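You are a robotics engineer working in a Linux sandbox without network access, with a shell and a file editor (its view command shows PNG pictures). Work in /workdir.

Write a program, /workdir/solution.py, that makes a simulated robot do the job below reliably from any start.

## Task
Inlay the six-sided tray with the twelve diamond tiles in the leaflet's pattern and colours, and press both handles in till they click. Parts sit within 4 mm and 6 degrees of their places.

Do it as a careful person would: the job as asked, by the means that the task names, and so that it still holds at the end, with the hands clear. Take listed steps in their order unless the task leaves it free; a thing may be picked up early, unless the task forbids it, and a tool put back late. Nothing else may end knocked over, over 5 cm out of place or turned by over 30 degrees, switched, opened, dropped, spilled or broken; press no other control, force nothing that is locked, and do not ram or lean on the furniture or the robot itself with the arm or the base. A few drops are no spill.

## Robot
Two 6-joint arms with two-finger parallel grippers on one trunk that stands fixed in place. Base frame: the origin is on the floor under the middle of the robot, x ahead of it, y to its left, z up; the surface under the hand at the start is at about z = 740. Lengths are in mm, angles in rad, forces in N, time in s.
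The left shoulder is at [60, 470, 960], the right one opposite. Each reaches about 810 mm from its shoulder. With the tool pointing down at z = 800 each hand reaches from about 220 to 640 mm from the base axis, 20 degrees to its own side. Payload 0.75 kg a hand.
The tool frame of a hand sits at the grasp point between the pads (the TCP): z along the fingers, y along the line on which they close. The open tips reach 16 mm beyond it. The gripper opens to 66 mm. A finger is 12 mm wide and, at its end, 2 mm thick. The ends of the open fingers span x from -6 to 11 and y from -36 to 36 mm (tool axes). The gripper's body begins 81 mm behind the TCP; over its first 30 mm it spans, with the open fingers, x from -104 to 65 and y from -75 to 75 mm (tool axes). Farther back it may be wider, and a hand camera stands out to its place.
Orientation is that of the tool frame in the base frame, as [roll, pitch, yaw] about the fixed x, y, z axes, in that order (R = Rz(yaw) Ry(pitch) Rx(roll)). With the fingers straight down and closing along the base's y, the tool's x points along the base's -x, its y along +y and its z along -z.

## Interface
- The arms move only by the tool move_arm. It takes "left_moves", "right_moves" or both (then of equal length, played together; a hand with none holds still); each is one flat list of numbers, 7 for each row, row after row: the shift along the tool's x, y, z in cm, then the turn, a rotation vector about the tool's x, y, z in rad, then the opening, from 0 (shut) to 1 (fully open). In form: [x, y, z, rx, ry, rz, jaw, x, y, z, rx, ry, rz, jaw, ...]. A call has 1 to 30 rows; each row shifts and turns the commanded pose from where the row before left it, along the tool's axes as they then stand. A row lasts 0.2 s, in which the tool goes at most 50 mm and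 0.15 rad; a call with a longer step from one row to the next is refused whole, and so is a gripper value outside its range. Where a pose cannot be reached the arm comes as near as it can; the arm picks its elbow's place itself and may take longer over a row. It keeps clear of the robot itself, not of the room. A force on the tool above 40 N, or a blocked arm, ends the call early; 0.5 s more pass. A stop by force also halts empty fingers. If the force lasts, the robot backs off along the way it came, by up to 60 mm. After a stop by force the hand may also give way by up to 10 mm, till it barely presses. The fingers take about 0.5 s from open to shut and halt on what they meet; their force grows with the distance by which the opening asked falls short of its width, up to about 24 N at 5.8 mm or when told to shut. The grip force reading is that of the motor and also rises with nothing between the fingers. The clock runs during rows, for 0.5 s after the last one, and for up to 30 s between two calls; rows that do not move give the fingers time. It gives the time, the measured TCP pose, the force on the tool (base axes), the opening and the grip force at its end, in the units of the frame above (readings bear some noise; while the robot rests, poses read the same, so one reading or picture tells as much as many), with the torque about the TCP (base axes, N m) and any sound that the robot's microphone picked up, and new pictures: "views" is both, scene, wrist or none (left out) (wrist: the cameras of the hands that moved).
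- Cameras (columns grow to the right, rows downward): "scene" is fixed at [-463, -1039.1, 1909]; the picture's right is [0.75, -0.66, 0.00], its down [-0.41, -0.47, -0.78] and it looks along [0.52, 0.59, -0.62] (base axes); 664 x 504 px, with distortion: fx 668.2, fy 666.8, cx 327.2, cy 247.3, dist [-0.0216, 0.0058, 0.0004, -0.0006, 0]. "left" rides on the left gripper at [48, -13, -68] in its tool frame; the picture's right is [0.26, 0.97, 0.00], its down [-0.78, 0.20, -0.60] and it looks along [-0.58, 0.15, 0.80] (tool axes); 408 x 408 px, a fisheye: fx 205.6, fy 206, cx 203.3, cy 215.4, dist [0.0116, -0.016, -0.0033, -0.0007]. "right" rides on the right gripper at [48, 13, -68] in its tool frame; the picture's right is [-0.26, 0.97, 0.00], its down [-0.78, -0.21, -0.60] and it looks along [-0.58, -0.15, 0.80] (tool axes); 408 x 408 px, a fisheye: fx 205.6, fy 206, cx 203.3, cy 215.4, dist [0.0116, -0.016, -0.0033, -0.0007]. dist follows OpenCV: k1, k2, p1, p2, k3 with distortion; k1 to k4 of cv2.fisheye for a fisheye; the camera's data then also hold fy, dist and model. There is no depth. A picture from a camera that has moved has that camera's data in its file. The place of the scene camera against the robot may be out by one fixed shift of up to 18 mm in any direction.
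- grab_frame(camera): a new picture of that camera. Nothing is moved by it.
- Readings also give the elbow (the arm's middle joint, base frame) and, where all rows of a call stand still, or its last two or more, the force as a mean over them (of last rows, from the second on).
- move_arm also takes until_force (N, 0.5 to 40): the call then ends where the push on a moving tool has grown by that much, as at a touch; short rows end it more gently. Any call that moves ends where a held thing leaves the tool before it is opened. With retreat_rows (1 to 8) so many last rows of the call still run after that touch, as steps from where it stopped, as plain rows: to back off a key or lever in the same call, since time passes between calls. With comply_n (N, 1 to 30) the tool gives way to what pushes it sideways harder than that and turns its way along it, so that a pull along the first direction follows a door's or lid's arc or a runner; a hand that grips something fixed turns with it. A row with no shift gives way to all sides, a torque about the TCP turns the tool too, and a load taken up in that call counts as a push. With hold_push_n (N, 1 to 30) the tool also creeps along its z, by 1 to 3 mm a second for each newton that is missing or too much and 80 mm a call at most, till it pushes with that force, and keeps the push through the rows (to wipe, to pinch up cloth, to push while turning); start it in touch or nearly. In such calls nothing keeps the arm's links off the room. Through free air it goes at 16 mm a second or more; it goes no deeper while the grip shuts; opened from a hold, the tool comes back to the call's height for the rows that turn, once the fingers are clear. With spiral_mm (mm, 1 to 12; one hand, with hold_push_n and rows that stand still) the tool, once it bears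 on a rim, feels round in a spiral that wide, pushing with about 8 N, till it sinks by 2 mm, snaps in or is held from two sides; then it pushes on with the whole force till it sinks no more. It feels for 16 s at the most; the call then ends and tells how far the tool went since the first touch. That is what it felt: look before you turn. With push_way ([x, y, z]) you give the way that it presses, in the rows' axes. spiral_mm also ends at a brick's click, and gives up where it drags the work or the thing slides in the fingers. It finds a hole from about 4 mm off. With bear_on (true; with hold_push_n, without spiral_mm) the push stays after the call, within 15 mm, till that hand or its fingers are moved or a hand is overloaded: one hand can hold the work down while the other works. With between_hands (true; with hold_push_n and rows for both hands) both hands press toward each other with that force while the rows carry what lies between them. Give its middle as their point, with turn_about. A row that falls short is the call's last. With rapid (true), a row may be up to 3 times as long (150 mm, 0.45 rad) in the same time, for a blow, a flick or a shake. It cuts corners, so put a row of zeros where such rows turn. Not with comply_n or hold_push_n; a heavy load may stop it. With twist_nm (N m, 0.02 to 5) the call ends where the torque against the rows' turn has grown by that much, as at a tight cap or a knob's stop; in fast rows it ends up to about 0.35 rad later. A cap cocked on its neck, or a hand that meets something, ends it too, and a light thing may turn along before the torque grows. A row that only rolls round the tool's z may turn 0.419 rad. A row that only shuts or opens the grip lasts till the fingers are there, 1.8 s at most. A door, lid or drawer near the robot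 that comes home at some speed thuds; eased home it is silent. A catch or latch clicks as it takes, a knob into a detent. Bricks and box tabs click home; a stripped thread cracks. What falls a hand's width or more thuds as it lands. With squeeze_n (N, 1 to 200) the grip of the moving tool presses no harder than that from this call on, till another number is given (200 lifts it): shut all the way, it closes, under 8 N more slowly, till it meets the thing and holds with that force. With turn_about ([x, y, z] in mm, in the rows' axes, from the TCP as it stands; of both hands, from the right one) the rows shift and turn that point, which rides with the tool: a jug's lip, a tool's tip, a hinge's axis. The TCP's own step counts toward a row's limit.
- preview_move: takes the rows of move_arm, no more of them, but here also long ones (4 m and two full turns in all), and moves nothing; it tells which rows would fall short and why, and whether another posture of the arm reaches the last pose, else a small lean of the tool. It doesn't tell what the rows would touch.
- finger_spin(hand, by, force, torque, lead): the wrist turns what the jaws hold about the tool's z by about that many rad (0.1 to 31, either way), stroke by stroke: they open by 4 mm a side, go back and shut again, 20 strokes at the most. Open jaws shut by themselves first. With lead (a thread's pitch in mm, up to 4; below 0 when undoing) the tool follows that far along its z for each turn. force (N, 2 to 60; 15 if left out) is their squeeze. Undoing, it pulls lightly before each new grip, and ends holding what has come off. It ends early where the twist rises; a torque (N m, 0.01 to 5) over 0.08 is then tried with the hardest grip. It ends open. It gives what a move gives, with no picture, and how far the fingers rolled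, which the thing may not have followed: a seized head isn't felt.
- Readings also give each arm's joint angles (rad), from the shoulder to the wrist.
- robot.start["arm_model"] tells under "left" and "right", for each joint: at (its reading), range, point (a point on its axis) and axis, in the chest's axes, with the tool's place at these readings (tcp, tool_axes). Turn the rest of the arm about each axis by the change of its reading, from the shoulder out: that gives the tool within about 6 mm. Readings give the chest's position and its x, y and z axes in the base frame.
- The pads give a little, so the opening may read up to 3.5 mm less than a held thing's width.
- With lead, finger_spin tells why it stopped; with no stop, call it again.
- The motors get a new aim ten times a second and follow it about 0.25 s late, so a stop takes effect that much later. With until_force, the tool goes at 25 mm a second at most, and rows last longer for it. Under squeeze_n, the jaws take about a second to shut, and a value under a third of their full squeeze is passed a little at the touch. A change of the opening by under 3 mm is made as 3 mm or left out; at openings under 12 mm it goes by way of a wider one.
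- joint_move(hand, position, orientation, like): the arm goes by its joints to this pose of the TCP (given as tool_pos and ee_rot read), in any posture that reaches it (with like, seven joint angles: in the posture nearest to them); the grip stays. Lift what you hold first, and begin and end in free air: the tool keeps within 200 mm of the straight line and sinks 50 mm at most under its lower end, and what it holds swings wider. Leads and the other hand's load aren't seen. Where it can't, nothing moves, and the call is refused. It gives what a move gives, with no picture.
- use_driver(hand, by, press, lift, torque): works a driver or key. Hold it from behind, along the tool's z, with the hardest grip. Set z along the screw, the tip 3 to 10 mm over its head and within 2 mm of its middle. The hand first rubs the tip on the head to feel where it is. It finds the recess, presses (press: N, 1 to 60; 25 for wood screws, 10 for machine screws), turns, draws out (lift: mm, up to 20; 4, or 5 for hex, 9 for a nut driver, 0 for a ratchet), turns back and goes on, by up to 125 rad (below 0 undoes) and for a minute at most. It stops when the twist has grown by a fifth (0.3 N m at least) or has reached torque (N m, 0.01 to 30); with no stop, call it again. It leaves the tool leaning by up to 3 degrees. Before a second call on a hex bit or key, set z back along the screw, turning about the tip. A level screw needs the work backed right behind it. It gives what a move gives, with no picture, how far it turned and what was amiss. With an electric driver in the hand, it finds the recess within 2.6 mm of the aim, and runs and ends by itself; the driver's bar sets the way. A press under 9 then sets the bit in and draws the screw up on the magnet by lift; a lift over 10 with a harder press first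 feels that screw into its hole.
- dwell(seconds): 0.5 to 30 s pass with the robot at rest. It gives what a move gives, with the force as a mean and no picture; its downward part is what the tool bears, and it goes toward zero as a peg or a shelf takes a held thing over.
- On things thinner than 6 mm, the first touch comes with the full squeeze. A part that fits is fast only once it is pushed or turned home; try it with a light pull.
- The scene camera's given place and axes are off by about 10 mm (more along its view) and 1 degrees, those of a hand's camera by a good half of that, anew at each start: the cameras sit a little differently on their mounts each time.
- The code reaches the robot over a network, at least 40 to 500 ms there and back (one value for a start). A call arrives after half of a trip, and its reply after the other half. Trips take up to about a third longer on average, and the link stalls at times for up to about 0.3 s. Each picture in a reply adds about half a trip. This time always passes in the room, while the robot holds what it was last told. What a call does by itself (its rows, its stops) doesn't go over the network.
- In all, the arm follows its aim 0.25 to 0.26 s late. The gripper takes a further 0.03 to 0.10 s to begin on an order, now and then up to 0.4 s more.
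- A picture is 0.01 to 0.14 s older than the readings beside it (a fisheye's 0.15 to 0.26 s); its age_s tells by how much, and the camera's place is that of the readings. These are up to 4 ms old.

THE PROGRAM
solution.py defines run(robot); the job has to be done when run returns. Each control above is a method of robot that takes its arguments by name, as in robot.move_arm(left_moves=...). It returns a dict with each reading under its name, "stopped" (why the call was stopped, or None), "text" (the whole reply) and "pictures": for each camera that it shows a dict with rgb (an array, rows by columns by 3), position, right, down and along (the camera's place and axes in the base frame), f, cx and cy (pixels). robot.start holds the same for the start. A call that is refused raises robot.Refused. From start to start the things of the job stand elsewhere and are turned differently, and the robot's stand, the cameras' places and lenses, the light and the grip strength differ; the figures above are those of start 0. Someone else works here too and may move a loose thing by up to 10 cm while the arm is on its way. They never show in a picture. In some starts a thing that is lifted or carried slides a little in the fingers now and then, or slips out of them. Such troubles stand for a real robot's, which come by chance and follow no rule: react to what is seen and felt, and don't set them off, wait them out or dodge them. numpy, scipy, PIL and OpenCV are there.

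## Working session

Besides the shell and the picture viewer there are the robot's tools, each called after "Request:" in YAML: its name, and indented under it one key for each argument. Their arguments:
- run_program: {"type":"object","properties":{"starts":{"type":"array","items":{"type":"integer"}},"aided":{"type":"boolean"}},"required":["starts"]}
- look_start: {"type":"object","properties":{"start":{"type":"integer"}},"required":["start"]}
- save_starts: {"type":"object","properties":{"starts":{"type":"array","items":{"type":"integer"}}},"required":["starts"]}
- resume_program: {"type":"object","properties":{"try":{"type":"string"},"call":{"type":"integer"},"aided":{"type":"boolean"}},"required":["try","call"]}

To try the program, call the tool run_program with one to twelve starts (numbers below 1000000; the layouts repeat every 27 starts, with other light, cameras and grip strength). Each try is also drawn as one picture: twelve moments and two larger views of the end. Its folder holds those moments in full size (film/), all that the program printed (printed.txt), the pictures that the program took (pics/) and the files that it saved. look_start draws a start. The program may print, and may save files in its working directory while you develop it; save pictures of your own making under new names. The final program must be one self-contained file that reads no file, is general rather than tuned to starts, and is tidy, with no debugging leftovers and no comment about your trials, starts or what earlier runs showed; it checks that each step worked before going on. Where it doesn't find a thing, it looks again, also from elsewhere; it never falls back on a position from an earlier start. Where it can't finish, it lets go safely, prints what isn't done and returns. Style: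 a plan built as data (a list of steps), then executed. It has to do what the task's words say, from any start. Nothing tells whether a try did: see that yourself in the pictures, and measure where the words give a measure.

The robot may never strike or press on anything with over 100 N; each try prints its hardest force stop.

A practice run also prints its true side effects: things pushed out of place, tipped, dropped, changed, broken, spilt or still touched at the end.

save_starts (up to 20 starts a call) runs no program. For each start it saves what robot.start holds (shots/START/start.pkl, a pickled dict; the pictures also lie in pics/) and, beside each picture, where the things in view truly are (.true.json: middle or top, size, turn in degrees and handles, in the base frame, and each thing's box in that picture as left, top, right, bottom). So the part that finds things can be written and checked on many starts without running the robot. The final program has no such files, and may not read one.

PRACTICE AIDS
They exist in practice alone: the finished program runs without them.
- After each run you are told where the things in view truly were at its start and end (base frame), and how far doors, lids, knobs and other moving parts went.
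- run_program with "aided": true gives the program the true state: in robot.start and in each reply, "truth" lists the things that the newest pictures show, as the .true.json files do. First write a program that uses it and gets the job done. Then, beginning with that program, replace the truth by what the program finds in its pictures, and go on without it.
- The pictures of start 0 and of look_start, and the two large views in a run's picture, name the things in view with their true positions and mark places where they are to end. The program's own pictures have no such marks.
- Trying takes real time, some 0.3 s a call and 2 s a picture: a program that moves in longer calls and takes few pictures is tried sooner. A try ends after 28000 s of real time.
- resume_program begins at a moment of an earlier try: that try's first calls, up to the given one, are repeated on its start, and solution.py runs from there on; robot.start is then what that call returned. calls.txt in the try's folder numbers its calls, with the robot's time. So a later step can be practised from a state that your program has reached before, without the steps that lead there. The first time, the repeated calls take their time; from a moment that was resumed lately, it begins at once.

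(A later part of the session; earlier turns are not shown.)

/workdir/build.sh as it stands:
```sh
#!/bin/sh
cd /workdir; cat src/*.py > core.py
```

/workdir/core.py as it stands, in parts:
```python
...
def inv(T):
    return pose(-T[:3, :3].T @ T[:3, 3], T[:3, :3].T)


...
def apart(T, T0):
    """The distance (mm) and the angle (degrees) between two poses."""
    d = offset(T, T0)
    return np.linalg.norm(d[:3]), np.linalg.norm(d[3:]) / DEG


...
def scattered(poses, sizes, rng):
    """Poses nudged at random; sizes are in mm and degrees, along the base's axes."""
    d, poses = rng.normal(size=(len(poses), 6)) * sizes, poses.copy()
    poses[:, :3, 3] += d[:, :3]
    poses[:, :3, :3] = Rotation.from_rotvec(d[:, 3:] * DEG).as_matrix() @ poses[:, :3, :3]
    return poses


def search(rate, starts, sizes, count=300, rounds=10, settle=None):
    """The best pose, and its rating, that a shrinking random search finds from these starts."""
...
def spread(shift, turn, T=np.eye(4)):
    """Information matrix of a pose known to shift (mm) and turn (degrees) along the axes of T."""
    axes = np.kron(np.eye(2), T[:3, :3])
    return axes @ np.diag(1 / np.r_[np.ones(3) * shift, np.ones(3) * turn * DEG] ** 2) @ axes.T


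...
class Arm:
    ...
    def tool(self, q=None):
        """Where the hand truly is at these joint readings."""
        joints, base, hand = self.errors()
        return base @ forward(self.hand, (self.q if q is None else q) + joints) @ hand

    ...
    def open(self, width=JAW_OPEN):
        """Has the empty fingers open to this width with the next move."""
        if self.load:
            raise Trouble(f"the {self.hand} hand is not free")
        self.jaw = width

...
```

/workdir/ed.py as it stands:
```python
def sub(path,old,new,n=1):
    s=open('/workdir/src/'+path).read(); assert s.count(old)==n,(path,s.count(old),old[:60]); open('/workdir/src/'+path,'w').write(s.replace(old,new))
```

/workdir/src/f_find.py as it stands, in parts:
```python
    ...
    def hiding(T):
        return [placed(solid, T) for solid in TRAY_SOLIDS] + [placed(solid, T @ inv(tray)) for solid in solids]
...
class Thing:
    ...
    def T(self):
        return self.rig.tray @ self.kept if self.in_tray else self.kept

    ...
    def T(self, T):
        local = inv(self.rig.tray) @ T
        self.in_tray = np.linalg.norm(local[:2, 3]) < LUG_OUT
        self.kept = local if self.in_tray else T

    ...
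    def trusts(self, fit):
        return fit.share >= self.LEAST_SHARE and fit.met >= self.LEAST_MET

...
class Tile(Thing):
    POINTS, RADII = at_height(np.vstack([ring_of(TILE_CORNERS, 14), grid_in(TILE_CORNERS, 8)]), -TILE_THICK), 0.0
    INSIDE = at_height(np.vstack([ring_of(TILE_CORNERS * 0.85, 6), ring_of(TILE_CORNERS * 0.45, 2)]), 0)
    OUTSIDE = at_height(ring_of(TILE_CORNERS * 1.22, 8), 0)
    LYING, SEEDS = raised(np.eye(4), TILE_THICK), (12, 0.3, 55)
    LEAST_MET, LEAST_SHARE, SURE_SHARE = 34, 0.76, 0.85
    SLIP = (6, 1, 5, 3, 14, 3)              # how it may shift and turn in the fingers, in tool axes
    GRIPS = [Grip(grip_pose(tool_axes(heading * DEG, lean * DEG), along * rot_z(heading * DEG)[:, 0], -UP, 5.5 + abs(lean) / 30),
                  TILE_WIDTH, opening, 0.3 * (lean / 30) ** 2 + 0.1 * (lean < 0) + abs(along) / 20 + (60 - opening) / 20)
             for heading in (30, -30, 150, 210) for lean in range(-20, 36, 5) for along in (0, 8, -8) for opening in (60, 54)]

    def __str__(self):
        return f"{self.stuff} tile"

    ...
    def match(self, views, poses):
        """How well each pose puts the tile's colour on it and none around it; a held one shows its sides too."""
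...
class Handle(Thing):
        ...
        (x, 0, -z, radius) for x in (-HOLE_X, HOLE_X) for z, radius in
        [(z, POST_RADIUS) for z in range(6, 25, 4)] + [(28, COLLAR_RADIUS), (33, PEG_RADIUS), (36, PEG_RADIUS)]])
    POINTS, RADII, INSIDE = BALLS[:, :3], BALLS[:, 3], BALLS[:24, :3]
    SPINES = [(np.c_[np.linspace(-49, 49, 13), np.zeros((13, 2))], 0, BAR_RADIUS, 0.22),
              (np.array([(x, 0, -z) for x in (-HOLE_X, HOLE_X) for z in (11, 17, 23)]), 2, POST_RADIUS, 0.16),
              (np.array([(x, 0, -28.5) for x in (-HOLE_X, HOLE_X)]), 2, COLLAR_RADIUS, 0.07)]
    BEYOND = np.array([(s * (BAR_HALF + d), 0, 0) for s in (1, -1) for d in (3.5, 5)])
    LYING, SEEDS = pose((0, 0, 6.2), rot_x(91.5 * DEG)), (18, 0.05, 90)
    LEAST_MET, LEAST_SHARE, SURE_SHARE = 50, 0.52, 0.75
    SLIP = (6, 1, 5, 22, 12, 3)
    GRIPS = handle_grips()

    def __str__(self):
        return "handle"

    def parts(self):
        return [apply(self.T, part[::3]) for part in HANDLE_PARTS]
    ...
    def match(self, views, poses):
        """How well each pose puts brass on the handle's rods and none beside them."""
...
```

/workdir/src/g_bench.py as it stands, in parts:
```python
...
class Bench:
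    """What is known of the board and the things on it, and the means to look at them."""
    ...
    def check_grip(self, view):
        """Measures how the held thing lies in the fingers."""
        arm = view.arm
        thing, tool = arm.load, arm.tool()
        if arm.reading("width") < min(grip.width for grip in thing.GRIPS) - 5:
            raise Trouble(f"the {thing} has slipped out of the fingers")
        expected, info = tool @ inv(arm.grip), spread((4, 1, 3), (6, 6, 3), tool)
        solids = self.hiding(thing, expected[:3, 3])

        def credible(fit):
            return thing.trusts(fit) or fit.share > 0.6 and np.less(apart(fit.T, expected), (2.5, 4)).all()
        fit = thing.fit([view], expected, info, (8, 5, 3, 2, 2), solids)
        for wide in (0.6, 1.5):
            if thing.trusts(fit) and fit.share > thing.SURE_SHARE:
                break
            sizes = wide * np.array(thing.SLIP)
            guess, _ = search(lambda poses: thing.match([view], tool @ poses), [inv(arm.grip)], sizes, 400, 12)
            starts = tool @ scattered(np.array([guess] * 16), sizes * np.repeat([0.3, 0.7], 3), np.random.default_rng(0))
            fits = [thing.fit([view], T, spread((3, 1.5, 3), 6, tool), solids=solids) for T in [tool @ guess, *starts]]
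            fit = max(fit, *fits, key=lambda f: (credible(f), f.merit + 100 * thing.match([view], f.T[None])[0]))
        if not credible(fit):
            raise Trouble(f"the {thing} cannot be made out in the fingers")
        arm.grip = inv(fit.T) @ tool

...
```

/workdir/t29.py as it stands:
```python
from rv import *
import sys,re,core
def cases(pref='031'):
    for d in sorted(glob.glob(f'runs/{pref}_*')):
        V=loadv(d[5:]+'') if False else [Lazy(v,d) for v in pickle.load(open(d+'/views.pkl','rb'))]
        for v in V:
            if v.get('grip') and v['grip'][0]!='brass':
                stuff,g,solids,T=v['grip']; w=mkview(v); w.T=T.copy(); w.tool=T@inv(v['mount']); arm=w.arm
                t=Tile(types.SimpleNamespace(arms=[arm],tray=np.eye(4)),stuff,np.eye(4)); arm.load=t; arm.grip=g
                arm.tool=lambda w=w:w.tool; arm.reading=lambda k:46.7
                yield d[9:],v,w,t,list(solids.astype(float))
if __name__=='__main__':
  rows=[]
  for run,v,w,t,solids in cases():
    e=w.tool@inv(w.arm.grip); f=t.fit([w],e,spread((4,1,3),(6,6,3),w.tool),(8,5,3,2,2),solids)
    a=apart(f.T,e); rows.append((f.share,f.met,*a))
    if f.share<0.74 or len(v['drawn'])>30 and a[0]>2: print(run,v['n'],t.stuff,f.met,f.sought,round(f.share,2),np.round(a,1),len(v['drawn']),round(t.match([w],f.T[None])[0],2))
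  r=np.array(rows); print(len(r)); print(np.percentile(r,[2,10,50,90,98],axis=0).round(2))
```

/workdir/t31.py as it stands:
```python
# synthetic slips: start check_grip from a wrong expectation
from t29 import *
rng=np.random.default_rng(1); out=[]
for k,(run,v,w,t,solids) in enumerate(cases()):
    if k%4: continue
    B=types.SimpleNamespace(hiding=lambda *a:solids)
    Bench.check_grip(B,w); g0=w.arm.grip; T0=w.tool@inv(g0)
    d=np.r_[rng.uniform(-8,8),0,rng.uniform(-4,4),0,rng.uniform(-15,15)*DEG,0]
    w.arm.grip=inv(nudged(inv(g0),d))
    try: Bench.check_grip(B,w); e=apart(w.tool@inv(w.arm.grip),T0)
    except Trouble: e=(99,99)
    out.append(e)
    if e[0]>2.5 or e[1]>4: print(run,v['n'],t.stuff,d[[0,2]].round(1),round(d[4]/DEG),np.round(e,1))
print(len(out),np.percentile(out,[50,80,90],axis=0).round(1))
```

```bash
cd /workdir && python - <<'E'
from ed import sub
s=open('src/g_bench.py').read(); a=s.index('        expected, info = tool @ inv(arm.grip)'); b=s.index('        if not credible(fit):')
open('src/g_bench.py','w').write(s[:a]+'''        expected, rng = tool @ inv(arm.grip), np.random.default_rng(0)
        solids = self.hiding(thing, expected[:3, 3])

        def credible(fit):
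            return thing.trusts(fit) or fit.share > 0.6 and np.less(apart(fit.T, expected), (2.5, 4)).all()

        def rank(fit):
            slip = np.dot(apart(fit.T, expected), (1.2, 0.4))
            return credible(fit), fit.merit + thing.COLOUR_WEIGHT * thing.match([view], fit.T[None])[0] - min(slip, 8)

        def fits_from(starts):
            return [thing.fit([view], T, spread((3, 1.5, 3), 6, tool), solids=solids) for T in starts]
        fit = thing.fit([view], expected, spread((4, 1, 3), (6, 6, 3), tool), (8, 5, 3, 2, 2), solids)
        for wide in (0.6, 1.5):
            if thing.trusts(fit) and fit.share > thing.SURE_SHARE:
                break
            sizes = wide * np.array(thing.SLIP)
            guess, _ = search(lambda poses: thing.match([view], tool @ poses), [inv(arm.grip)], sizes, 400, 12)
            fits = fits_from(tool @ np.vstack([[guess], scattered(np.array([inv(arm.grip)] * 24), 0.7 * sizes, rng),
                                               scattered(np.array([guess] * 16), sizes * np.repeat([0.3, 0.7], 3), rng)]))
            fits += fits_from(f.T for f in sorted(fits, key=rank)[-6:])
            fit = max(fit, *fits, key=rank)
'''+s[b:])
sub('f_find.py','''    LEAST_MET, LEAST_SHARE, SURE_SHARE = 34, 0.76, 0.85''','''    LEAST_MET, LEAST_SHARE, SURE_SHARE, COLOUR_WEIGHT = 34, 0.76, 0.85, 40''')
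sub('f_find.py','''    LEAST_MET, LEAST_SHARE, SURE_SHARE = 50, 0.52, 0.75''','''    LEAST_MET, LEAST_SHARE, SURE_SHARE, COLOUR_WEIGHT = 50, 0.52, 0.75, 100''')
E
./build.sh; time python t31.py; cat > t32.py <<'E'
from t29 import *
for run,v,w,t,solids in cases():
    B=types.SimpleNamespace(hiding=lambda *a:solids); e=w.tool@inv(w.arm.grip)
    try: Bench.check_grip(B,w); d=apart(w.tool@inv(w.arm.grip),e)
    except Trouble: d=(99,99)
    if d[0]>2.5 or d[1]>4: print(run,v['n'],t.stuff,np.round(d,1),len(v['drawn']))
E
python t32.py
```

```text
start18 46 green [-7.6  1.4] 13 [3.2 4.5]
start57 66 green [-6.1 -1.1] -12 [1.9 7.5]
start57 103 cream [2.4 0.9] -14 [99 99]
87 [[0.4 0.7]
 [0.9 1.6]
 [1.5 2.5]]
start11 42 cream [3.9 1.6] 1
start11 49 green [4.2 0.5] 2
start16 51 green [1.8 4.1] 2
start18 58 green [2.9 3.2] 2
start19 48 green [2.9 2. ] 2
start19 159 green [7.7 3.1] 36
start2 93 cream [2.5 0.6] 2
start5 71 blue [3.7 2.4] 2
start5 73 blue [1.4 5.9] 2
start5 97 cream [4.1 1.2] 2
start5 123 green [4.3 2. ] 36
start57 67 green [2.3 4. ] 2
real	0m37.075s
user	0m36.962s
sys	0m0.219s
```

```bash
cd /workdir && sed -i 's/- min(slip, 8)/- min(slip, 12)/' src/g_bench.py && ./build.sh && F='set_jaw|tray view| go '; grep -n -E "shove|lay_tile|FINAL" runs/031_start2/log.txt | cut -c1-120 | sed -n 8,34p; sed -n 395,440p runs/031_start2/log.txt | cut -c1-150 | grep -v -E "set_jaw"
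```

```text
250:422 CHECKPOINT lay_tile30 call 210
251:422 > lay_tile  30
292:492 > lay_tile  -30
293:492  > shove  green(533.6,-94.3,775.4 y-149.6 t1.1) -60 [0.0, -1.0, 0.0]
339:560 > lay_tile  90
340:560  > shove  green(532.7,2.8,775.3 y-149.6 t1.4) 30 [0.9, -0.5, 0.0]
389:636 > lay_tile  -90
390:636  > shove  green(534.3,-96.2,774.1 y-149.3 t1.1) -60 [0.9, -0.5, 0.0]
404:663  > shove  blue(535.2,-45.8,773.3 y151.4 t0.6) -30 [0.9, 0.5, 0.0]
454:743  > shove  green(535.7,-1.8,779.0 y-150.0 t1.7) 30
456:743  > shove  green(535.7,-1.8,779.0 y-150.0 t1.7) 30
458:743  > shove  green(535.7,-1.8,779.0 y-150.0 t1.7) 30
460:743  > shove  green(535.7,-1.8,779.0 y-150.0 t1.7) 30
461:743 > lay_tile  150
463:743  > shove  green(535.7,-1.8,779.0 y-150.0 t1.7) 30
465:743  > shove  green(535.7,-1.8,779.0 y-150.0 t1.7) 30
467:743  > shove  green(535.7,-1.8,779.0 y-150.0 t1.7) 30
469:743  > shove  green(535.7,-1.8,779.0 y-150.0 t1.7) 30
470:743  > shove  green(450.8,50.0,774.7 y30.5 t1.0) 120 [-0.0, 1.0, 0.0]
484:770  > shove  cream(493.9,25.9,775.6 y-89.6 t0.5) 90 [0.9, 0.5, 0.0]
499:793  > shove  cream(410.1,-24.0,776.6 y-90.1 t1.3) 180 [-0.9, -0.5, 0.0]
547:855  > shove  green(536.1,-1.7,779.0 y-150.1 t1.7) 30
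549:855  > shove  green(536.1,-1.7,779.0 y-150.1 t1.7) 30
551:855  > shove  green(536.1,-1.7,779.0 y-150.1 t1.7) 30
553:855  > shove  green(536.1,-1.7,779.0 y-150.1 t1.7) 30
554:855 > lay_tile  -150
556:855  > shove  green(536.1,-1.7,779.0 y-150.1 t1.7) 30
652    go R (503.4,-82.9,796.6 y-119.6 t15.2) miss [-0.2 -1.1 -0.8] [-0.1  0.  -0.1] F [1.2, 0.3, 2.1]
654    go R (503.4,-82.9,784.6 y-119.6 t15.2) miss [ 0.8 -0.1  0.4] [ 0.1 -0.2  0.1] F [0.6, 1.0, 1.6]
656    go R (509.5,-86.3,784.6 y-119.6 t15.2) miss [ 0.2 -1.  -0.6] [-0.1 -0.1 -0.1] F [-3.7, -1.7, 1.0]
657    go R (509.5,-86.3,784.6 y-119.6 t15.2) miss [-1.1 -0.5 -0.7] [-0.2  0.1  0. ] F [-0.2, 3.5, -1.0] push [ 2. -1.  0.]
659    go R (507.9,-84.3,785.3 y-119.7 t15.4) miss [ 0.6 -0.2  1.7] [ 0.2 -0.1  0.1] F [4.2, 3.2, -1.3]
663    tray view88 162 169 [ 0.2  0.6 -0.1] [ 0.01  0.06 -0.07]
663    refind view88 blue(535.2,-45.8,773.3 y151.4 t0.6) True (56, 61) [-0.6  1.2 -0.3] [-1.1  0.6 -0.2]
663    refind view88 green(536.4,-95.5,774.6 y-149.9 t1.0) True (64, 67) [ 2.5 -0.  -0.4] [0.5 0.3 0.1]
663  > shove  blue(535.2,-45.8,773.3 y151.4 t0.6) -30 [0.9, 0.5, 0.0]
667    tray view89 194 201 [ 0.8  0.3 -0.2] [-0.01 -0.12 -0.14]
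667    refind view89 blue(534.8,-45.9,773.5 y151.2 t1.2) True (58, 63) [-0.4 -0.1  0.2] [-0.2 -0.6 -0.2]
671    go R (505.9,-67.6,805.6 y-88.5 t15.4) miss [0.9 0.  0.7] [ 0.2 -0.2 -0.2] F [-1.1, 0.2, 1.1]
673    go R (505.9,-67.6,795.6 y-88.5 t15.4) miss [0.4 0.1 0.4] [ 0.2 -0.   0.1] F [0.9, 0.7, 0.6]
674    go R (505.9,-67.6,783.6 y-88.5 t15.4) miss [2.3 1.2 2.4] [ 0.2 -0.4  0.2] F [-3.7, -3.1, 1.6]
679    go R (510.6,-64.7,783.6 y-88.5 t15.4) miss [-0.6  0.7 -0.7] [0.2 0.3 0. ] F [-5.3, -3.7, 1.1]
680    go R (510.6,-64.7,783.6 y-88.5 t15.4) miss [-1.2 -1.4 -2.4] [-0.3  0.2  0. ] F [-4.5, -1.6, 1.4] push [2. 1. 0.]
683    go R (509.2,-64.9,786.0 y-88.5 t15.7) miss [ 0.5 -0.3  1.7] [0.1 0.  0.1] F [3.2, 3.3, -2.2]
687    tray view90 185 190 [0.4 0.4 0.3] [ 0.02 -0.01 -0.08]
687    refind view90 green(536.5,-95.3,774.9 y-149.8 t0.2) True (72, 72) [0.  0.1 0.3] [0.7 0.3 0.1]
687    refind view90 cream(578.9,-21.6,775.4 y90.2 t0.8) True (56, 56) [0.2 0.6 0.1] [-0.3 -0.4 -0.8]
687    refind view90 green(535.3,-1.8,779.0 y-150.0 t1.7) True (66, 72) [-1.8 -3.3  4.1] [-1.8  0.4 -0.9]
687    refind view90 blue(537.0,-45.9,775.4 y150.0 t1.0) True (54, 54) [ 2.2 -0.   1.9] [ 0.4  0.  -1.1]
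687  > set_tile  -90
687   > fetch 
687    > clear_away  [green(535.3,-1.8,779.0 y-150.0 t1.7)]
687     < relay  = None 
687    < clear_away  = False 
687    > pick  <1.39 cream(330.0,235.8,767.0 y21.1 t0.0) L w48/60 c0.41 tool-tilt35 ->(493.7,-70.8,783.0 y-89.7 t0.0)>
701      refind view91 cream(328.8,235.8,767.3 y21.0 t0.5) True (72, 72) [-1.2  0.   0.3] [-0.2 -0.4 -0.1]
704      refind view92 cream(328.4,236.1,767.5 y21.0 t0.2) True (72, 72) [-0.4  0.2  0.3] [ 0.2  0.2 -0. ]
706      go L (322.6,229.0,784.9 y-128.8 t35.1) miss [ 0.   1.  -0.2] [ 0.4 -0.  -0. ] F [-1.4, 0.6, 1.9]
707      go L (322.6,228.9,776.9 y-128.8 t35.1) miss [ 0.2  0.3 -0.1] [ 0.1 -0.2  0. ] F [-1.6, 1.8, 0.9]
711    < pick  = True 
711   < fetch  = <1.39 cream(328.4,236.1,767.5 y21.0 t0.2) L w48/60 c0.41 tool-tilt35 ->(493.7,-70.8,783.0 y-89.7 t0.0)> 
711 ROOM 1.0 [0.8 0.3]
721    grip view93 shift(tool) [-1.1 -0.7  2.2] turn [ 0.5 -0.2  0.4] (67, 74) 1 (67, 74) w 46.6
721    tray view93 89 91 [-0.   0.2  0.1] [-0.02  0.   -0.03]
723    go L (487.9,-60.5,809.1 y120.9 t34.6) miss [ 1.1 -0.6  1.3] [-0.4 -0.2  0.3] F [0.1, -1.5, 0.6]
724    grip view94 shift(tool) [ 0.2 -0.  -0.3] turn [0.1 0.1 0. ] (63, 74) 1 (63, 74) w 46.6
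726    go L (488.0,-60.8,801.0 y121.0 t34.7) miss [-0.2 -1.   0.3] [-0.2 -0.1 -0.1] F [-0.2, -0.8, 1.1]
728    go L (488.0,-60.8,790.6 y121.0 t34.7) miss [-0.2 -0.9  0.5] [-0.4 -0.2 -0.2] F [-4.1, 4.7, 3.2]
728    grip view95 shift(tool) [-0.1  0.2  0.3] turn [ 0.3 -0.3  0.2] (70, 75) 1 (70, 75) w 46.6
```

```bash
cd /workdir && sed -n 735,815p runs/031_start2/log.txt | cut -c1-150 | grep -v -E "set_jaw|tray view| go |shove  green.536.1" | head -60; echo; sed -n '1130,$p' runs/031_start57/log.txt | grep -n -A45 "review_inlay" | tail -n 200 | cut -c1-140 | grep -v -E "set_jaw|tray view| go " | grep -E "False|!|>" | tail -22
```

```text
1165    < clear_away  = False 
1165    > pick  <2.00 green(332.3,196.9,767.0 y90.0 t0.0) L w48/60 c0.30 tool-tilt30 ->(450.5,-46.1,783.0 y29.9 t0.0)>
1171      refind view150 green(333.0,197.7,767.1 y90.0 t0.3) True (72, 72) [0.7 0.8 0.1] [-0.2  0.2 -0. ]
1174      refind view151 green(332.8,197.5,767.3 y89.9 t0.3) True (71, 72) [-0.2 -0.2  0.2] [ 0.1  0.1 -0. ]
1181    < pick  = True 
1181   < fetch  = <2.00 green(332.8,197.5,767.3 y89.9 t0.3) L w48/60 c0.30 tool-tilt30 ->(450.5,-46.1,783.0 y29.9 t0.0)> 
1181 ROOM 0.8 [-0.3  0.1]
1186    grip view152 shift(tool) [-1.   0.4  2.1] turn [-1.1 -1.4 -0.4] (61, 74) 18 (65, 74) w 46.6
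1190    grip view153 shift(tool) [ 0.4  0.  -1. ] turn [0.6 1.  0. ] (69, 74) 1 (69, 74) w 46.6
1194    grip view154 shift(tool) [-0.1  0.   0.3] turn [ 0.2 -0.3 -0.1] (52, 56) 1 (52, 56) w 46.6
1194 SINK 5.7 of 7.2 [ 1.1 -1. ] [-0.3 -0.5  0. ]
1204    refind view155 blue(452.1,3.2,774.1 y-29.9 t1.1) True (68, 72) [ 1.4  0.  -1.2] [-1.5 -0.5  0.1]
1204    refind view155 blue(451.7,-95.9,775.0 y150.5 t1.2) True (72, 72) [ 0.1 -1.  -0.8] [ 1.4 -0.9  0.6]
1204    refind view155 cream(493.4,-71.9,774.9 y-90.1 t0.1) True (72, 72) [-0.5 -0.6 -0. ] [-0.   0.1 -0.1]
1204    refind view155 cream(408.0,-22.5,774.8 y-89.8 t0.3) True (72, 72) [ 0.1 -0.9 -0.2] [ 0.7 -0.   0.2]
1204    refind view155 green(449.6,-46.3,774.9 y29.9 t0.9) True (72, 72) [-0.1  0.1 -0.1] [-0.8 -0.4 -0.1]
1204 > review_inlay 
1210   refind view156 blue(532.7,-45.4,778.8 y150.6 t2.2) True (72, 72) [-1.   0.9  1.7] [1.2 0.2 0.1]
1210   refind view156 blue(451.5,3.0,776.4 y-29.5 t3.6) True (72, 72) [-0.6 -0.1  2.3] [3.  0.8 0.3]
1210   refind view156 blue(451.9,-94.8,776.3 y150.1 t0.8) True (58, 58) [0.2 1.1 1.4] [-0.3  0.6 -0.5]
1210   refind view156 blue(536.0,51.2,773.2 y150.4 t1.6) True (72, 72) [-0.7 -0.8 -0.4] [ 0.9 -1.   0.2]
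1210   refind view156 green(451.0,51.5,775.7 y29.8 t2.9) True (72, 72) [ 0.2 -0.3  0.7] [-0.7 -0.7  0.1]
1210   refind view156 green(536.3,-95.5,775.1 y-145.7 t4.1) True (44, 46) [-0.  0.  0.] [ 0.4 -0.7  1.4]
1210   refind view156 cream(493.4,-71.9,774.9 y-90.1 t0.1) False (24, 25) [0. 0. 0.] [0. 0. 0.]
1210   refind view156 cream(408.0,-22.6,775.0 y-90.0 t0.3) True (72, 72) [-0.   0.1  0.2] [-0.1  0.5 -0.3]
1210   refind view156 cream(493.2,27.3,774.7 y-89.9 t0.1) True (72, 72) [ 1.1  0.1 -0.3] [-0.4 -0.4 -0. ]
1210   refind view156 cream(577.3,-22.3,775.5 y90.3 t0.6) True (72, 72) [ 0.6 -0.2 -0.3] [ 0.1 -0.1  0.2]
1210   refind view156 green(535.3,1.9,774.6 y30.8 t4.4) True (54, 54) [ 0.3 -0.5  0.1] [0.4 0.4 0.2]
1210   refind view156 green(449.4,-46.1,775.3 y30.5 t1.1) True (72, 72) [-0.1  0.3  0.3] [ 1.6 -0.3  0.6]
1215   refind view157 blue(533.3,-47.4,778.0 y150.4 t2.3) True (51, 56) [ 0.6 -2.  -0.8] [ 0.  -0.3 -0.2]
1215   refind view157 green(536.3,-95.5,775.1 y-145.7 t4.1) False (33, 33) [0. 0. 0.] [0. 0. 0.]
1215   refind view157 cream(493.9,-71.6,775.0 y-89.9 t0.1) True (45, 45) [0.5 0.4 0. ] [ 0.  -0.1  0.1]
1226   refind view158 blue(534.4,-48.3,777.4 y150.3 t2.9) True (61, 63) [ 1.1 -0.9 -0.6] [-0.  -0.8 -0.2]
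1226   refind view158 green(536.4,-95.5,775.1 y-145.7 t4.1) False (24, 24) [0. 0. 0.] [0. 0. 0.]
1230   refind view159 green(536.4,-95.5,775.1 y-145.7 t4.1) False (21, 21) [0. 0. 0.] [0. 0. 0.]
1230  > survey 
1262   > study  green(472.8,-22.0,755.0 y0.1 t0.0) [538.8, -99.0, 765.0] [view160 view161 view162 view163 view164 view165]
1271    < locate  = fit(529.0,-93.3,785.6 y24.2 t12.4) 44/62 
1271   < study  = False 
1271   > study  brass(472.8,-22.0,755.0 y0.1 t0.0) [622.8, -216.0, 765.0] [view160 view161 view162 view163 view164 view165]
1279    < locate  = fit(620.0,-240.7,760.1 y73.5 t88.3) 185/207 
1279   < study  = True 
1279   > study  brass(472.8,-22.1,755.0 y0.1 t0.0) [658.8, 359.9, 765.0] [view160 view161 view162 view163 view164 view165]
1288    < locate  = fit(666.7,339.7,746.6 y-92.6 t89.4) 171/209 
1288   < study  = True 
1345   > study  green(472.6,-22.1,755.0 y0.2 t0.0) [541.6, -96.1, 765.0] [view160 view161 view162 view163 view164 view165]
1353    < locate  = fit(529.7,-93.6,785.2 y24.1 t11.4) 50/70 
1353   < study  = False 
1353  ! survey Trouble('not found: green tile')
1353 ! review_inlay Trouble('not found: green tile')
1353 > find_tray  L

171-2367 > find_tray  L
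175-2370 > survey 
180-2401  > study  brass(462.6,78.4,755.0 y0.6 t0.0) [732.6, -238.6, 765.0] [view309 view310 view311 view312 view313 view314]
183:2410 > review_inlay 
189-2422   refind view317 green(525.3,3.7,772.8 y-149.0 t1.1) False (24, 25) [0. 0. 0.] [0. 0. 0.]
198-2427   refind view318 blue(528.4,53.7,772.6 y-29.2 t2.2) False (33, 36) [0. 0. 0.] [0. 0. 0.]
199-2427   refind view318 green(525.3,3.8,772.8 y-149.0 t1.1) False (15, 15) [0. 0. 0.] [0. 0. 0.]
203:2437 > review_inlay 
205-2448   refind view320 blue(441.2,3.1,773.9 y151.0 t1.4) False (28, 29) [0. 0. 0.] [0. 0. 0.]
219-2453 > lay_tile  60
220-2453 > lay_tile  -60
221-2453 > lay_tile  180
222-2453 > lay_tile  0
223-2453 > lay_tile  120
224-2453 > lay_tile  -120
225-2453 > lay_tile  30
226-2453 > lay_tile  -30
227-2453 > lay_tile  90
228-2453 > lay_tile  -90
229-2453 > lay_tile  150
230-2453 > lay_tile  -150
231-2453 > return_board 
```

```bash
cd /workdir && grep -n "no blue" runs/031_start57/log.txt | head -1; n=$(grep -n "no blue" runs/031_start57/log.txt | head -1 | cut -d: -f1); sed -n "$((n-32)),$((n))p" runs/031_start57/log.txt | cut -c1-140 | grep -v -E "set_jaw|tray view| go "; grep -E "brass" runs/031_start57/log.txt | grep -E "locate|study|pick|refind" | cut -c1-130 | head -3;  grep -E "locate" runs/031_start57/log.txt | cut -c1-100 | head -8; grep HAUL runs/031_start57/log.txt | cut -c1-100 | awk 'NR%6==0'
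```

```text
1297:2367   ! fetch Trouble('no blue part can be brought to its place')
2328   < study  = True [1.2s]
2328 > review_inlay 
2340   refind view304 blue(441.6,3.4,774.3 y150.7 t1.3) True (42, 42) [-0.7 -0.8 -2.1] [ 1.6 -0.3  0. ]
2340   refind view304 blue(528.3,53.8,772.6 y-29.2 t2.4) True (54, 54) [ 0.3 -1.6 -0.3] [1.2 0.5 0.1]
2340   refind view304 blue(440.0,102.9,772.6 y-30.2 t0.7) True (72, 72) [ 0.1 -0.1 -0. ] [-0.2  0.1  0. ]
2340   refind view304 green(441.5,53.5,775.8 y30.8 t1.9) True (72, 72) [ 0.  -0.1 -0.2] [-0.3 -0.4  0.1]
2340   refind view304 green(525.4,4.0,772.8 y-149.0 t1.1) True (46, 46) [ 0.7 -0.4 -1. ] [ 1.1 -0.6  0.6]
2340   refind view304 green(439.8,152.5,773.6 y30.6 t0.5) True (72, 72) [ 0.1  0.  -0. ] [0.1 0.5 0.2]
2340   refind view304 cream(566.9,80.0,775.9 y-89.0 t0.7) True (64, 64) [-0.4  0.4  0.3] [-0.4 -0.4  0.1]
2340   refind view304 cream(398.2,78.4,776.4 y-89.5 t0.9) True (72, 72) [0.  0.  0.1] [-0.1 -0.1  0.1]
2340   refind view304 cream(483.7,30.4,775.0 y90.7 t1.1) True (41, 41) [ 0.1 -0.1 -0.1] [-0.3  0.1  0.1]
2345   refind view305 blue(528.3,53.9,772.6 y-29.2 t2.4) False (30, 36) [0. 0. 0.] [0. 0. 0.]
2355   refind view306 blue(527.3,56.7,772.6 y-29.6 t1.3) True (36, 36) [-1.   2.8  0. ] [-1.7 -0.5 -0.5]
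2355 > lay_tile  60
2355  < relay  = <0.26 blue(520.4,150.4,788.4 y149.5 t0.0) L w48/60 c0.01 tool-tilt5 ->(499.3,379.2,767.0 y-44.4 t0.0)> 
2355  > set_tile  60
2355   > fetch 
2355    > clear_away  [green(524.2,102.8,775.8 y-149.9 t2.9) cream(482.8,127.5,776.0 y90.0 t1.3)]
2355     < relay  = None 
2355     < relay  = None 
2355    < clear_away  = False 
2355    > pick  <0.41 blue(520.4,150.4,788.4 y149.5 t0.0) L w48/60 c0.01 tool-tilt5 ->(524.0,152.6,783.0 y150.6 t0.0)>
2367      refind view307 blue(523.4,152.9,777.1 y150.4 t5.0) True (71, 72) [  3.1   2.5 -11.4] [4.7 1.5 0.7]
2367    < pick  = False 
2367    > clear_away  []
2367    < clear_away  = False 
2367    > clear_away  []
2367    < clear_away  = False 
2367   ! fetch Trouble('no blue part can be brought to its place')
78  > study  brass(578.4,78.5,755.0 y0.4 t0.0) [740.4, -214.5, 765.0] [view10 view11 view12 view13 view14 view15]
88  > study  brass(578.4,78.6,755.0 y0.4 t0.0) [725.4, 442.6, 765.0] [view10 view11 view12 view13 view14 view15]
224   > study  brass(460.7,79.3,755.0 y0.2 t0.0) [601.7, 437.3, 765.0] [view25 view26 view27 view28 view29 view30]
88   < locate  = fit(749.2,-213.8,760.8 y90.8 t47.0) 59/118 
88   < locate  = fit(748.3,-214.9,759.3 y86.8 t47.7) 90/158 
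100   < locate  = fit(710.1,410.9,797.5 y90.8 t0.5) 123/165 
234    < locate  = fit(597.1,408.8,797.0 y90.6 t0.2) 115/127 
244    < locate  = fit(725.5,-211.8,747.7 y-90.6 t89.7) 146/185 
811      < locate  = fit(354.3,-109.3,766.7 y85.8 t0.3) 72/72 
1341   < locate  = fit(479.9,339.6,759.9 y46.3 t83.9) 152/208 
1389   < locate  = fit(479.5,340.2,762.0 y46.1 t88.9) 158/207 
144 HAUL [23.1 23.1] [7.0, 7.0] [[-4.4, 1.3, -5.5], [-4.4, 1.3, -3.1]] [[13.1, -3.1, -0.4], [14.1, 6
156 HAUL [63.6 63.9] [9.0, 9.0] [[-2.2, 0.2, -4.1], [-1.9, 0.3, -1.1]] [[11.7, 0.9, -5.9], [11.2, 1.
169 HAUL [109.3 109.7] [10.0, 10.0] [[-2.8, 0.2, -4.9], [-2.4, 0.1, -2.1]] [[12.2, 1.2, -2.7], [11.9
2493 HAUL [7.2 4.3] [4.0, 6.0] [[7.1, 3.0, 3.2], [10.0, -5.1, 3.0]] [[-9.6, 1.9, -1.6], [-10.6, -4.9
2506 HAUL [29.7 30.9] [7.0, 12.0] [[6.4, 4.1, 1.9], [5.1, -5.9, 0.1]] [[-11.6, 3.6, 2.5], [-14.9, -4
2519 HAUL [68.5 71.3] [10.0, 10.0] [[2.3, 5.0, 0.3], [-0.6, -2.2, -1.4]] [[-13.7, 3.2, 1.4], [-13.4,
2532 HAUL [112.2 112.2] [11.0, 9.0] [[1.3, 5.0, 0.6], [1.4, -2.9, -0.6]] [[-15.3, 0.9, 1.1], [-12.9,
```

View /workdir/runs/031_start57/film.png

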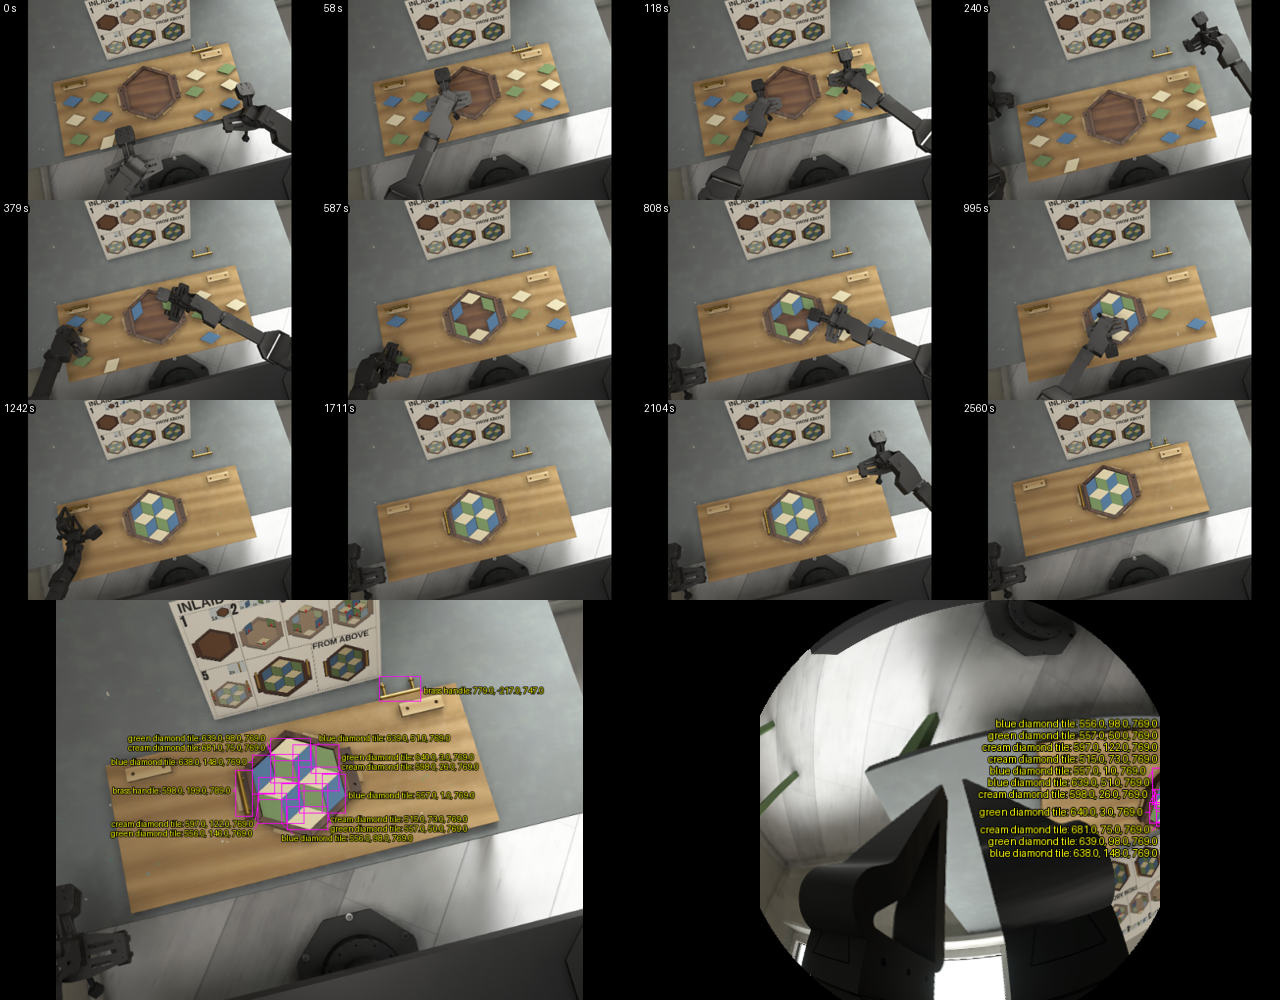

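```bash
cd /workdir && sed -n 560,640p runs/031_start22/log.txt | cut -c1-150 | grep -v -E "set_jaw|tray view| go " | head -48; cat src/b_kin.py | sed -n 1,56p | grep -v '^$' | tail -32
```

```text
836      refind view119 blue(330.5,-45.0,766.7 y-45.1 t0.6) True (72, 72) [-1.1 -0.1 -0.6] [-0.1  0.5 -0.5]
838      refind view120 blue(330.4,-44.6,766.8 y-45.1 t0.4) True (72, 72) [-0.1  0.4  0.1] [-0.  -0.2  0.1]
846    < pick  = True 
846   < fetch  = <0.39 blue(330.4,-44.6,766.8 y-45.1 t0.4) L w48/60 c0.03 tool-tilt10 ->(448.9,100.6,783.0 y-29.7 t0.0)> [2.1s]
846 ROOM 0.5 [-0.3  0.6]
849    grip view121 shift(tool) [ 0.4  0.1 -0.9] turn [-0.7  0.4  0.2] (49, 57) 1 (49, 57) w 46.7
852    grip view122 shift(tool) [ 0.  -0.1 -0.3] turn [-0.2  0.7  0.3] (56, 57) 1 (56, 57) w 46.7
856    grip view123 shift(tool) [-0.   0.1  0.3] turn [ 0.3 -0.8 -0.3] (56, 57) 1 (56, 57) w 46.7
856 SINK 3.4 of 4.0 [ 1.6 -0.4] [-0.8 -0.5  0.1]
866    refind view124 green(449.4,149.5,774.6 y30.4 t0.7) True (72, 72) [ 0.1 -0.   0. ] [0.6 0.5 0.1]
866    refind view124 cream(406.2,74.7,774.1 y-89.4 t1.5) True (71, 72) [-0.4 -0.8 -0.6] [ 0.4 -1.9  0.2]
866    refind view124 cream(492.4,125.8,774.5 y-89.7 t0.5) True (72, 72) [ 0.4  0.1 -0.4] [-0.1 -0.1  0. ]
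866    refind view124 blue(447.7,100.0,783.1 y-29.9 t2.0) True (72, 72) [-0.5 -0.9  8.1] [-1.8  0.7 -0.2]
866  < relay  = <0.25 blue(447.7,100.0,783.1 y-29.9 t2.0) L w48/60 c0.01 tool-tilt6 ->(469.7,336.2,767.0 y-134.7 t0.0)> 
866 ! lay_tile Trouble('the tile does not lie flat in its slot')
866 > find_tray  L
870  < spot_tray  = [(490.8,73.2,752.5 y2.0 t0.9) 0.73] 
870 < find_tray  = view125 
870 > survey 
899  > study  brass(471.9,76.3,755.0 y0.7 t0.0) [585.9, -108.7, 765.0] [view126 view127 view128 view129 view130 view131]
908   < locate  = fit(590.3,-138.3,761.6 y-77.5 t88.8) 160/196 
908  < study  = True 
908  > study  brass(472.0,76.5,755.0 y0.7 t0.0) [655.0, 407.5, 765.0] [view126 view127 view128 view129 view130 view131]
916   < locate  = fit(671.9,382.5,747.2 y95.4 t56.6) 152/167 
916  < study  = True 
916 > review_inlay 
926   refind view136 blue(534.3,150.8,773.7 y150.7 t1.3) False (31, 31) [0. 0. 0.] [0. 0. 0.]
926   refind view136 blue(535.2,53.5,775.6 y151.1 t2.2) True (72, 72) [-1.2 -0.3  1.4] [2.4 0.2 0.8]
926   refind view136 green(450.6,149.9,776.2 y30.4 t2.5) True (70, 72) [1.  0.1 1.6] [-2.4  0.6 -0.3]
926   refind view136 green(535.7,3.2,774.5 y30.3 t0.8) True (56, 57) [-0.2 -0.2 -0.2] [ 0.2  0.7 -0.6]
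926   refind view136 cream(492.3,126.1,774.6 y-89.3 t0.4) True (72, 72) [-0.4 -0.2  0.1] [ 0.4 -0.6  0. ]
926   refind view136 cream(576.7,77.7,775.4 y-89.3 t1.0) True (61, 62) [ 0.2 -0.6  0.1] [ 0.4  0.8 -0.2]
926   refind view136 cream(490.3,29.9,775.5 y90.2 t0.9) True (49, 49) [ 0.6  0.3 -0.6] [-0.4 -1.1 -0.5]
926   refind view136 blue(450.4,3.4,775.2 y-29.9 t1.0) True (41, 41) [-0.2  0.6  0. ] [ 0.7  0.4 -0.5]
926   refind view136 green(534.3,102.2,773.4 y-148.8 t2.8) True (65, 67) [ 0.2 -0.5 -1.9] [ 0.1  0.8 -1.5]
931   refind view137 blue(534.1,151.4,773.7 y149.4 t2.1) True (53, 53) [-0.2  0.6  0. ] [-1.7 -0.9 -1.3]
931 > lay_tile  150
931  < relay  = <0.25 blue(447.7,100.4,787.0 y150.2 t0.0) L w48/60 c0.01 tool-tilt5 ->(468.9,336.5,767.0 y-14.3 t0.0)> 
931  > shove  green(450.7,149.9,776.2 y30.4 t2.5) 120 [-0.0, 1.0, 0.0]
931  > shove  cream(406.8,74.7,774.1 y-89.1 t1.5) 180 [-0.9, -0.5, 0.0]
938    refind view138 cream(406.9,75.7,775.0 y-89.4 t0.2) True (53, 54) [0.1 1.  1. ] [ 0.   1.4 -0.3]
956    refind view139 cream(406.9,75.8,775.0 y-89.3 t0.4) True (50, 51) [ 0.   0.1 -0. ] [-0.4  0.4  0.1]
956  > shove  cream(492.4,126.2,774.6 y-89.4 t0.4) 90 [0.9, 0.5, 0.0]
956  > set_tile  150
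956   > fetch 
956    > clear_away  []
956    < clear_away  = False 
956    > pick  <0.41 blue(447.7,100.5,787.0 y150.2 t0.0) L w48/60 c0.00 tool-tilt0 ->(449.4,100.8,783.0 y150.6 t0.0)>
    R3 = R2 @ rot_z(q[3])
    R = R3 @ rot_y(q[4]) @ rot_z(q[5])
    base = shoulder(hand)
    elbow = base + R0 @ rot_y(q[1]) @ UPPER_ARM
    wrist = elbow + FOREARM * R2[:, 2]
    T = pose(wrist + HAND_LENGTH * R[:, 2], R)
    if not frames:
        return T
    axes = np.array([UP, R0[:, 1], R0[:, 1], R2[:, 2], R3[:, 1], R[:, 2]])
    return T, axes, np.array([base, base, elbow, wrist, wrist, wrist])
def jacobian(hand, q, point=None):
    T, axes, points = forward(hand, q, True)
    point = T[:3, 3] if point is None else point
    return np.vstack([np.cross(axes, point - points).T, axes.T])
def inverse(hand, T, least_bend=0.0):
    """Joint angles for one pose or many, elbow up and wrist bent down; nan well beyond the arm's length."""
    w = T[..., :3, 3] - HAND_LENGTH * T[..., :3, 2] - shoulder(hand)
    upper, crook = np.linalg.norm(UPPER_ARM), math.atan2(UPPER_ARM[0], UPPER_ARM[2])
    fold = ((w ** 2).sum(-1) - upper ** 2 - FOREARM ** 2) / (2 * upper * FOREARM)
    bend = np.where(np.abs(fold) < 1.06, np.arccos(np.clip(fold, -1, math.cos(least_bend))), np.nan)
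    waist = np.arctan2(w[..., 1], w[..., 0])
    first = (np.arctan2(np.hypot(w[..., 0], w[..., 1]), w[..., 2])
             - np.arctan2(FOREARM * np.sin(bend), upper + FOREARM * np.cos(bend)))
    cw, sw, cp, sp = np.cos(waist), np.sin(waist), np.cos(first + bend), np.sin(first + bend)
    forearm = np.stack([cw * cp, sw * cp, -sp, -sw, cw, 0 * cw, cw * sp, sw * sp, cp], -1)
    M = forearm.reshape(w.shape + (3,)) @ T[..., :3, :3]
    return np.stack([waist, first - crook, bend + crook, np.arctan2(M[..., 1, 2], M[..., 0, 2]),
                     np.arccos(np.clip(M[..., 2, 2], -1, 1)), np.arctan2(M[..., 2, 1], -M[..., 2, 0])], -1)
def joint_room(q):
    """How far (rad) postures are from the joints' ends, a stretched elbow and a straight wrist."""
    ends = np.minimum(q - JOINT_LOW, JOINT_HIGH - q).min(-1)
    return np.nan_to_num(np.min([ends, (q[..., 2] - 0.35) * 0.35, (q[..., 4] - 0.15) * 0.6], 0), nan=-1.0)
```

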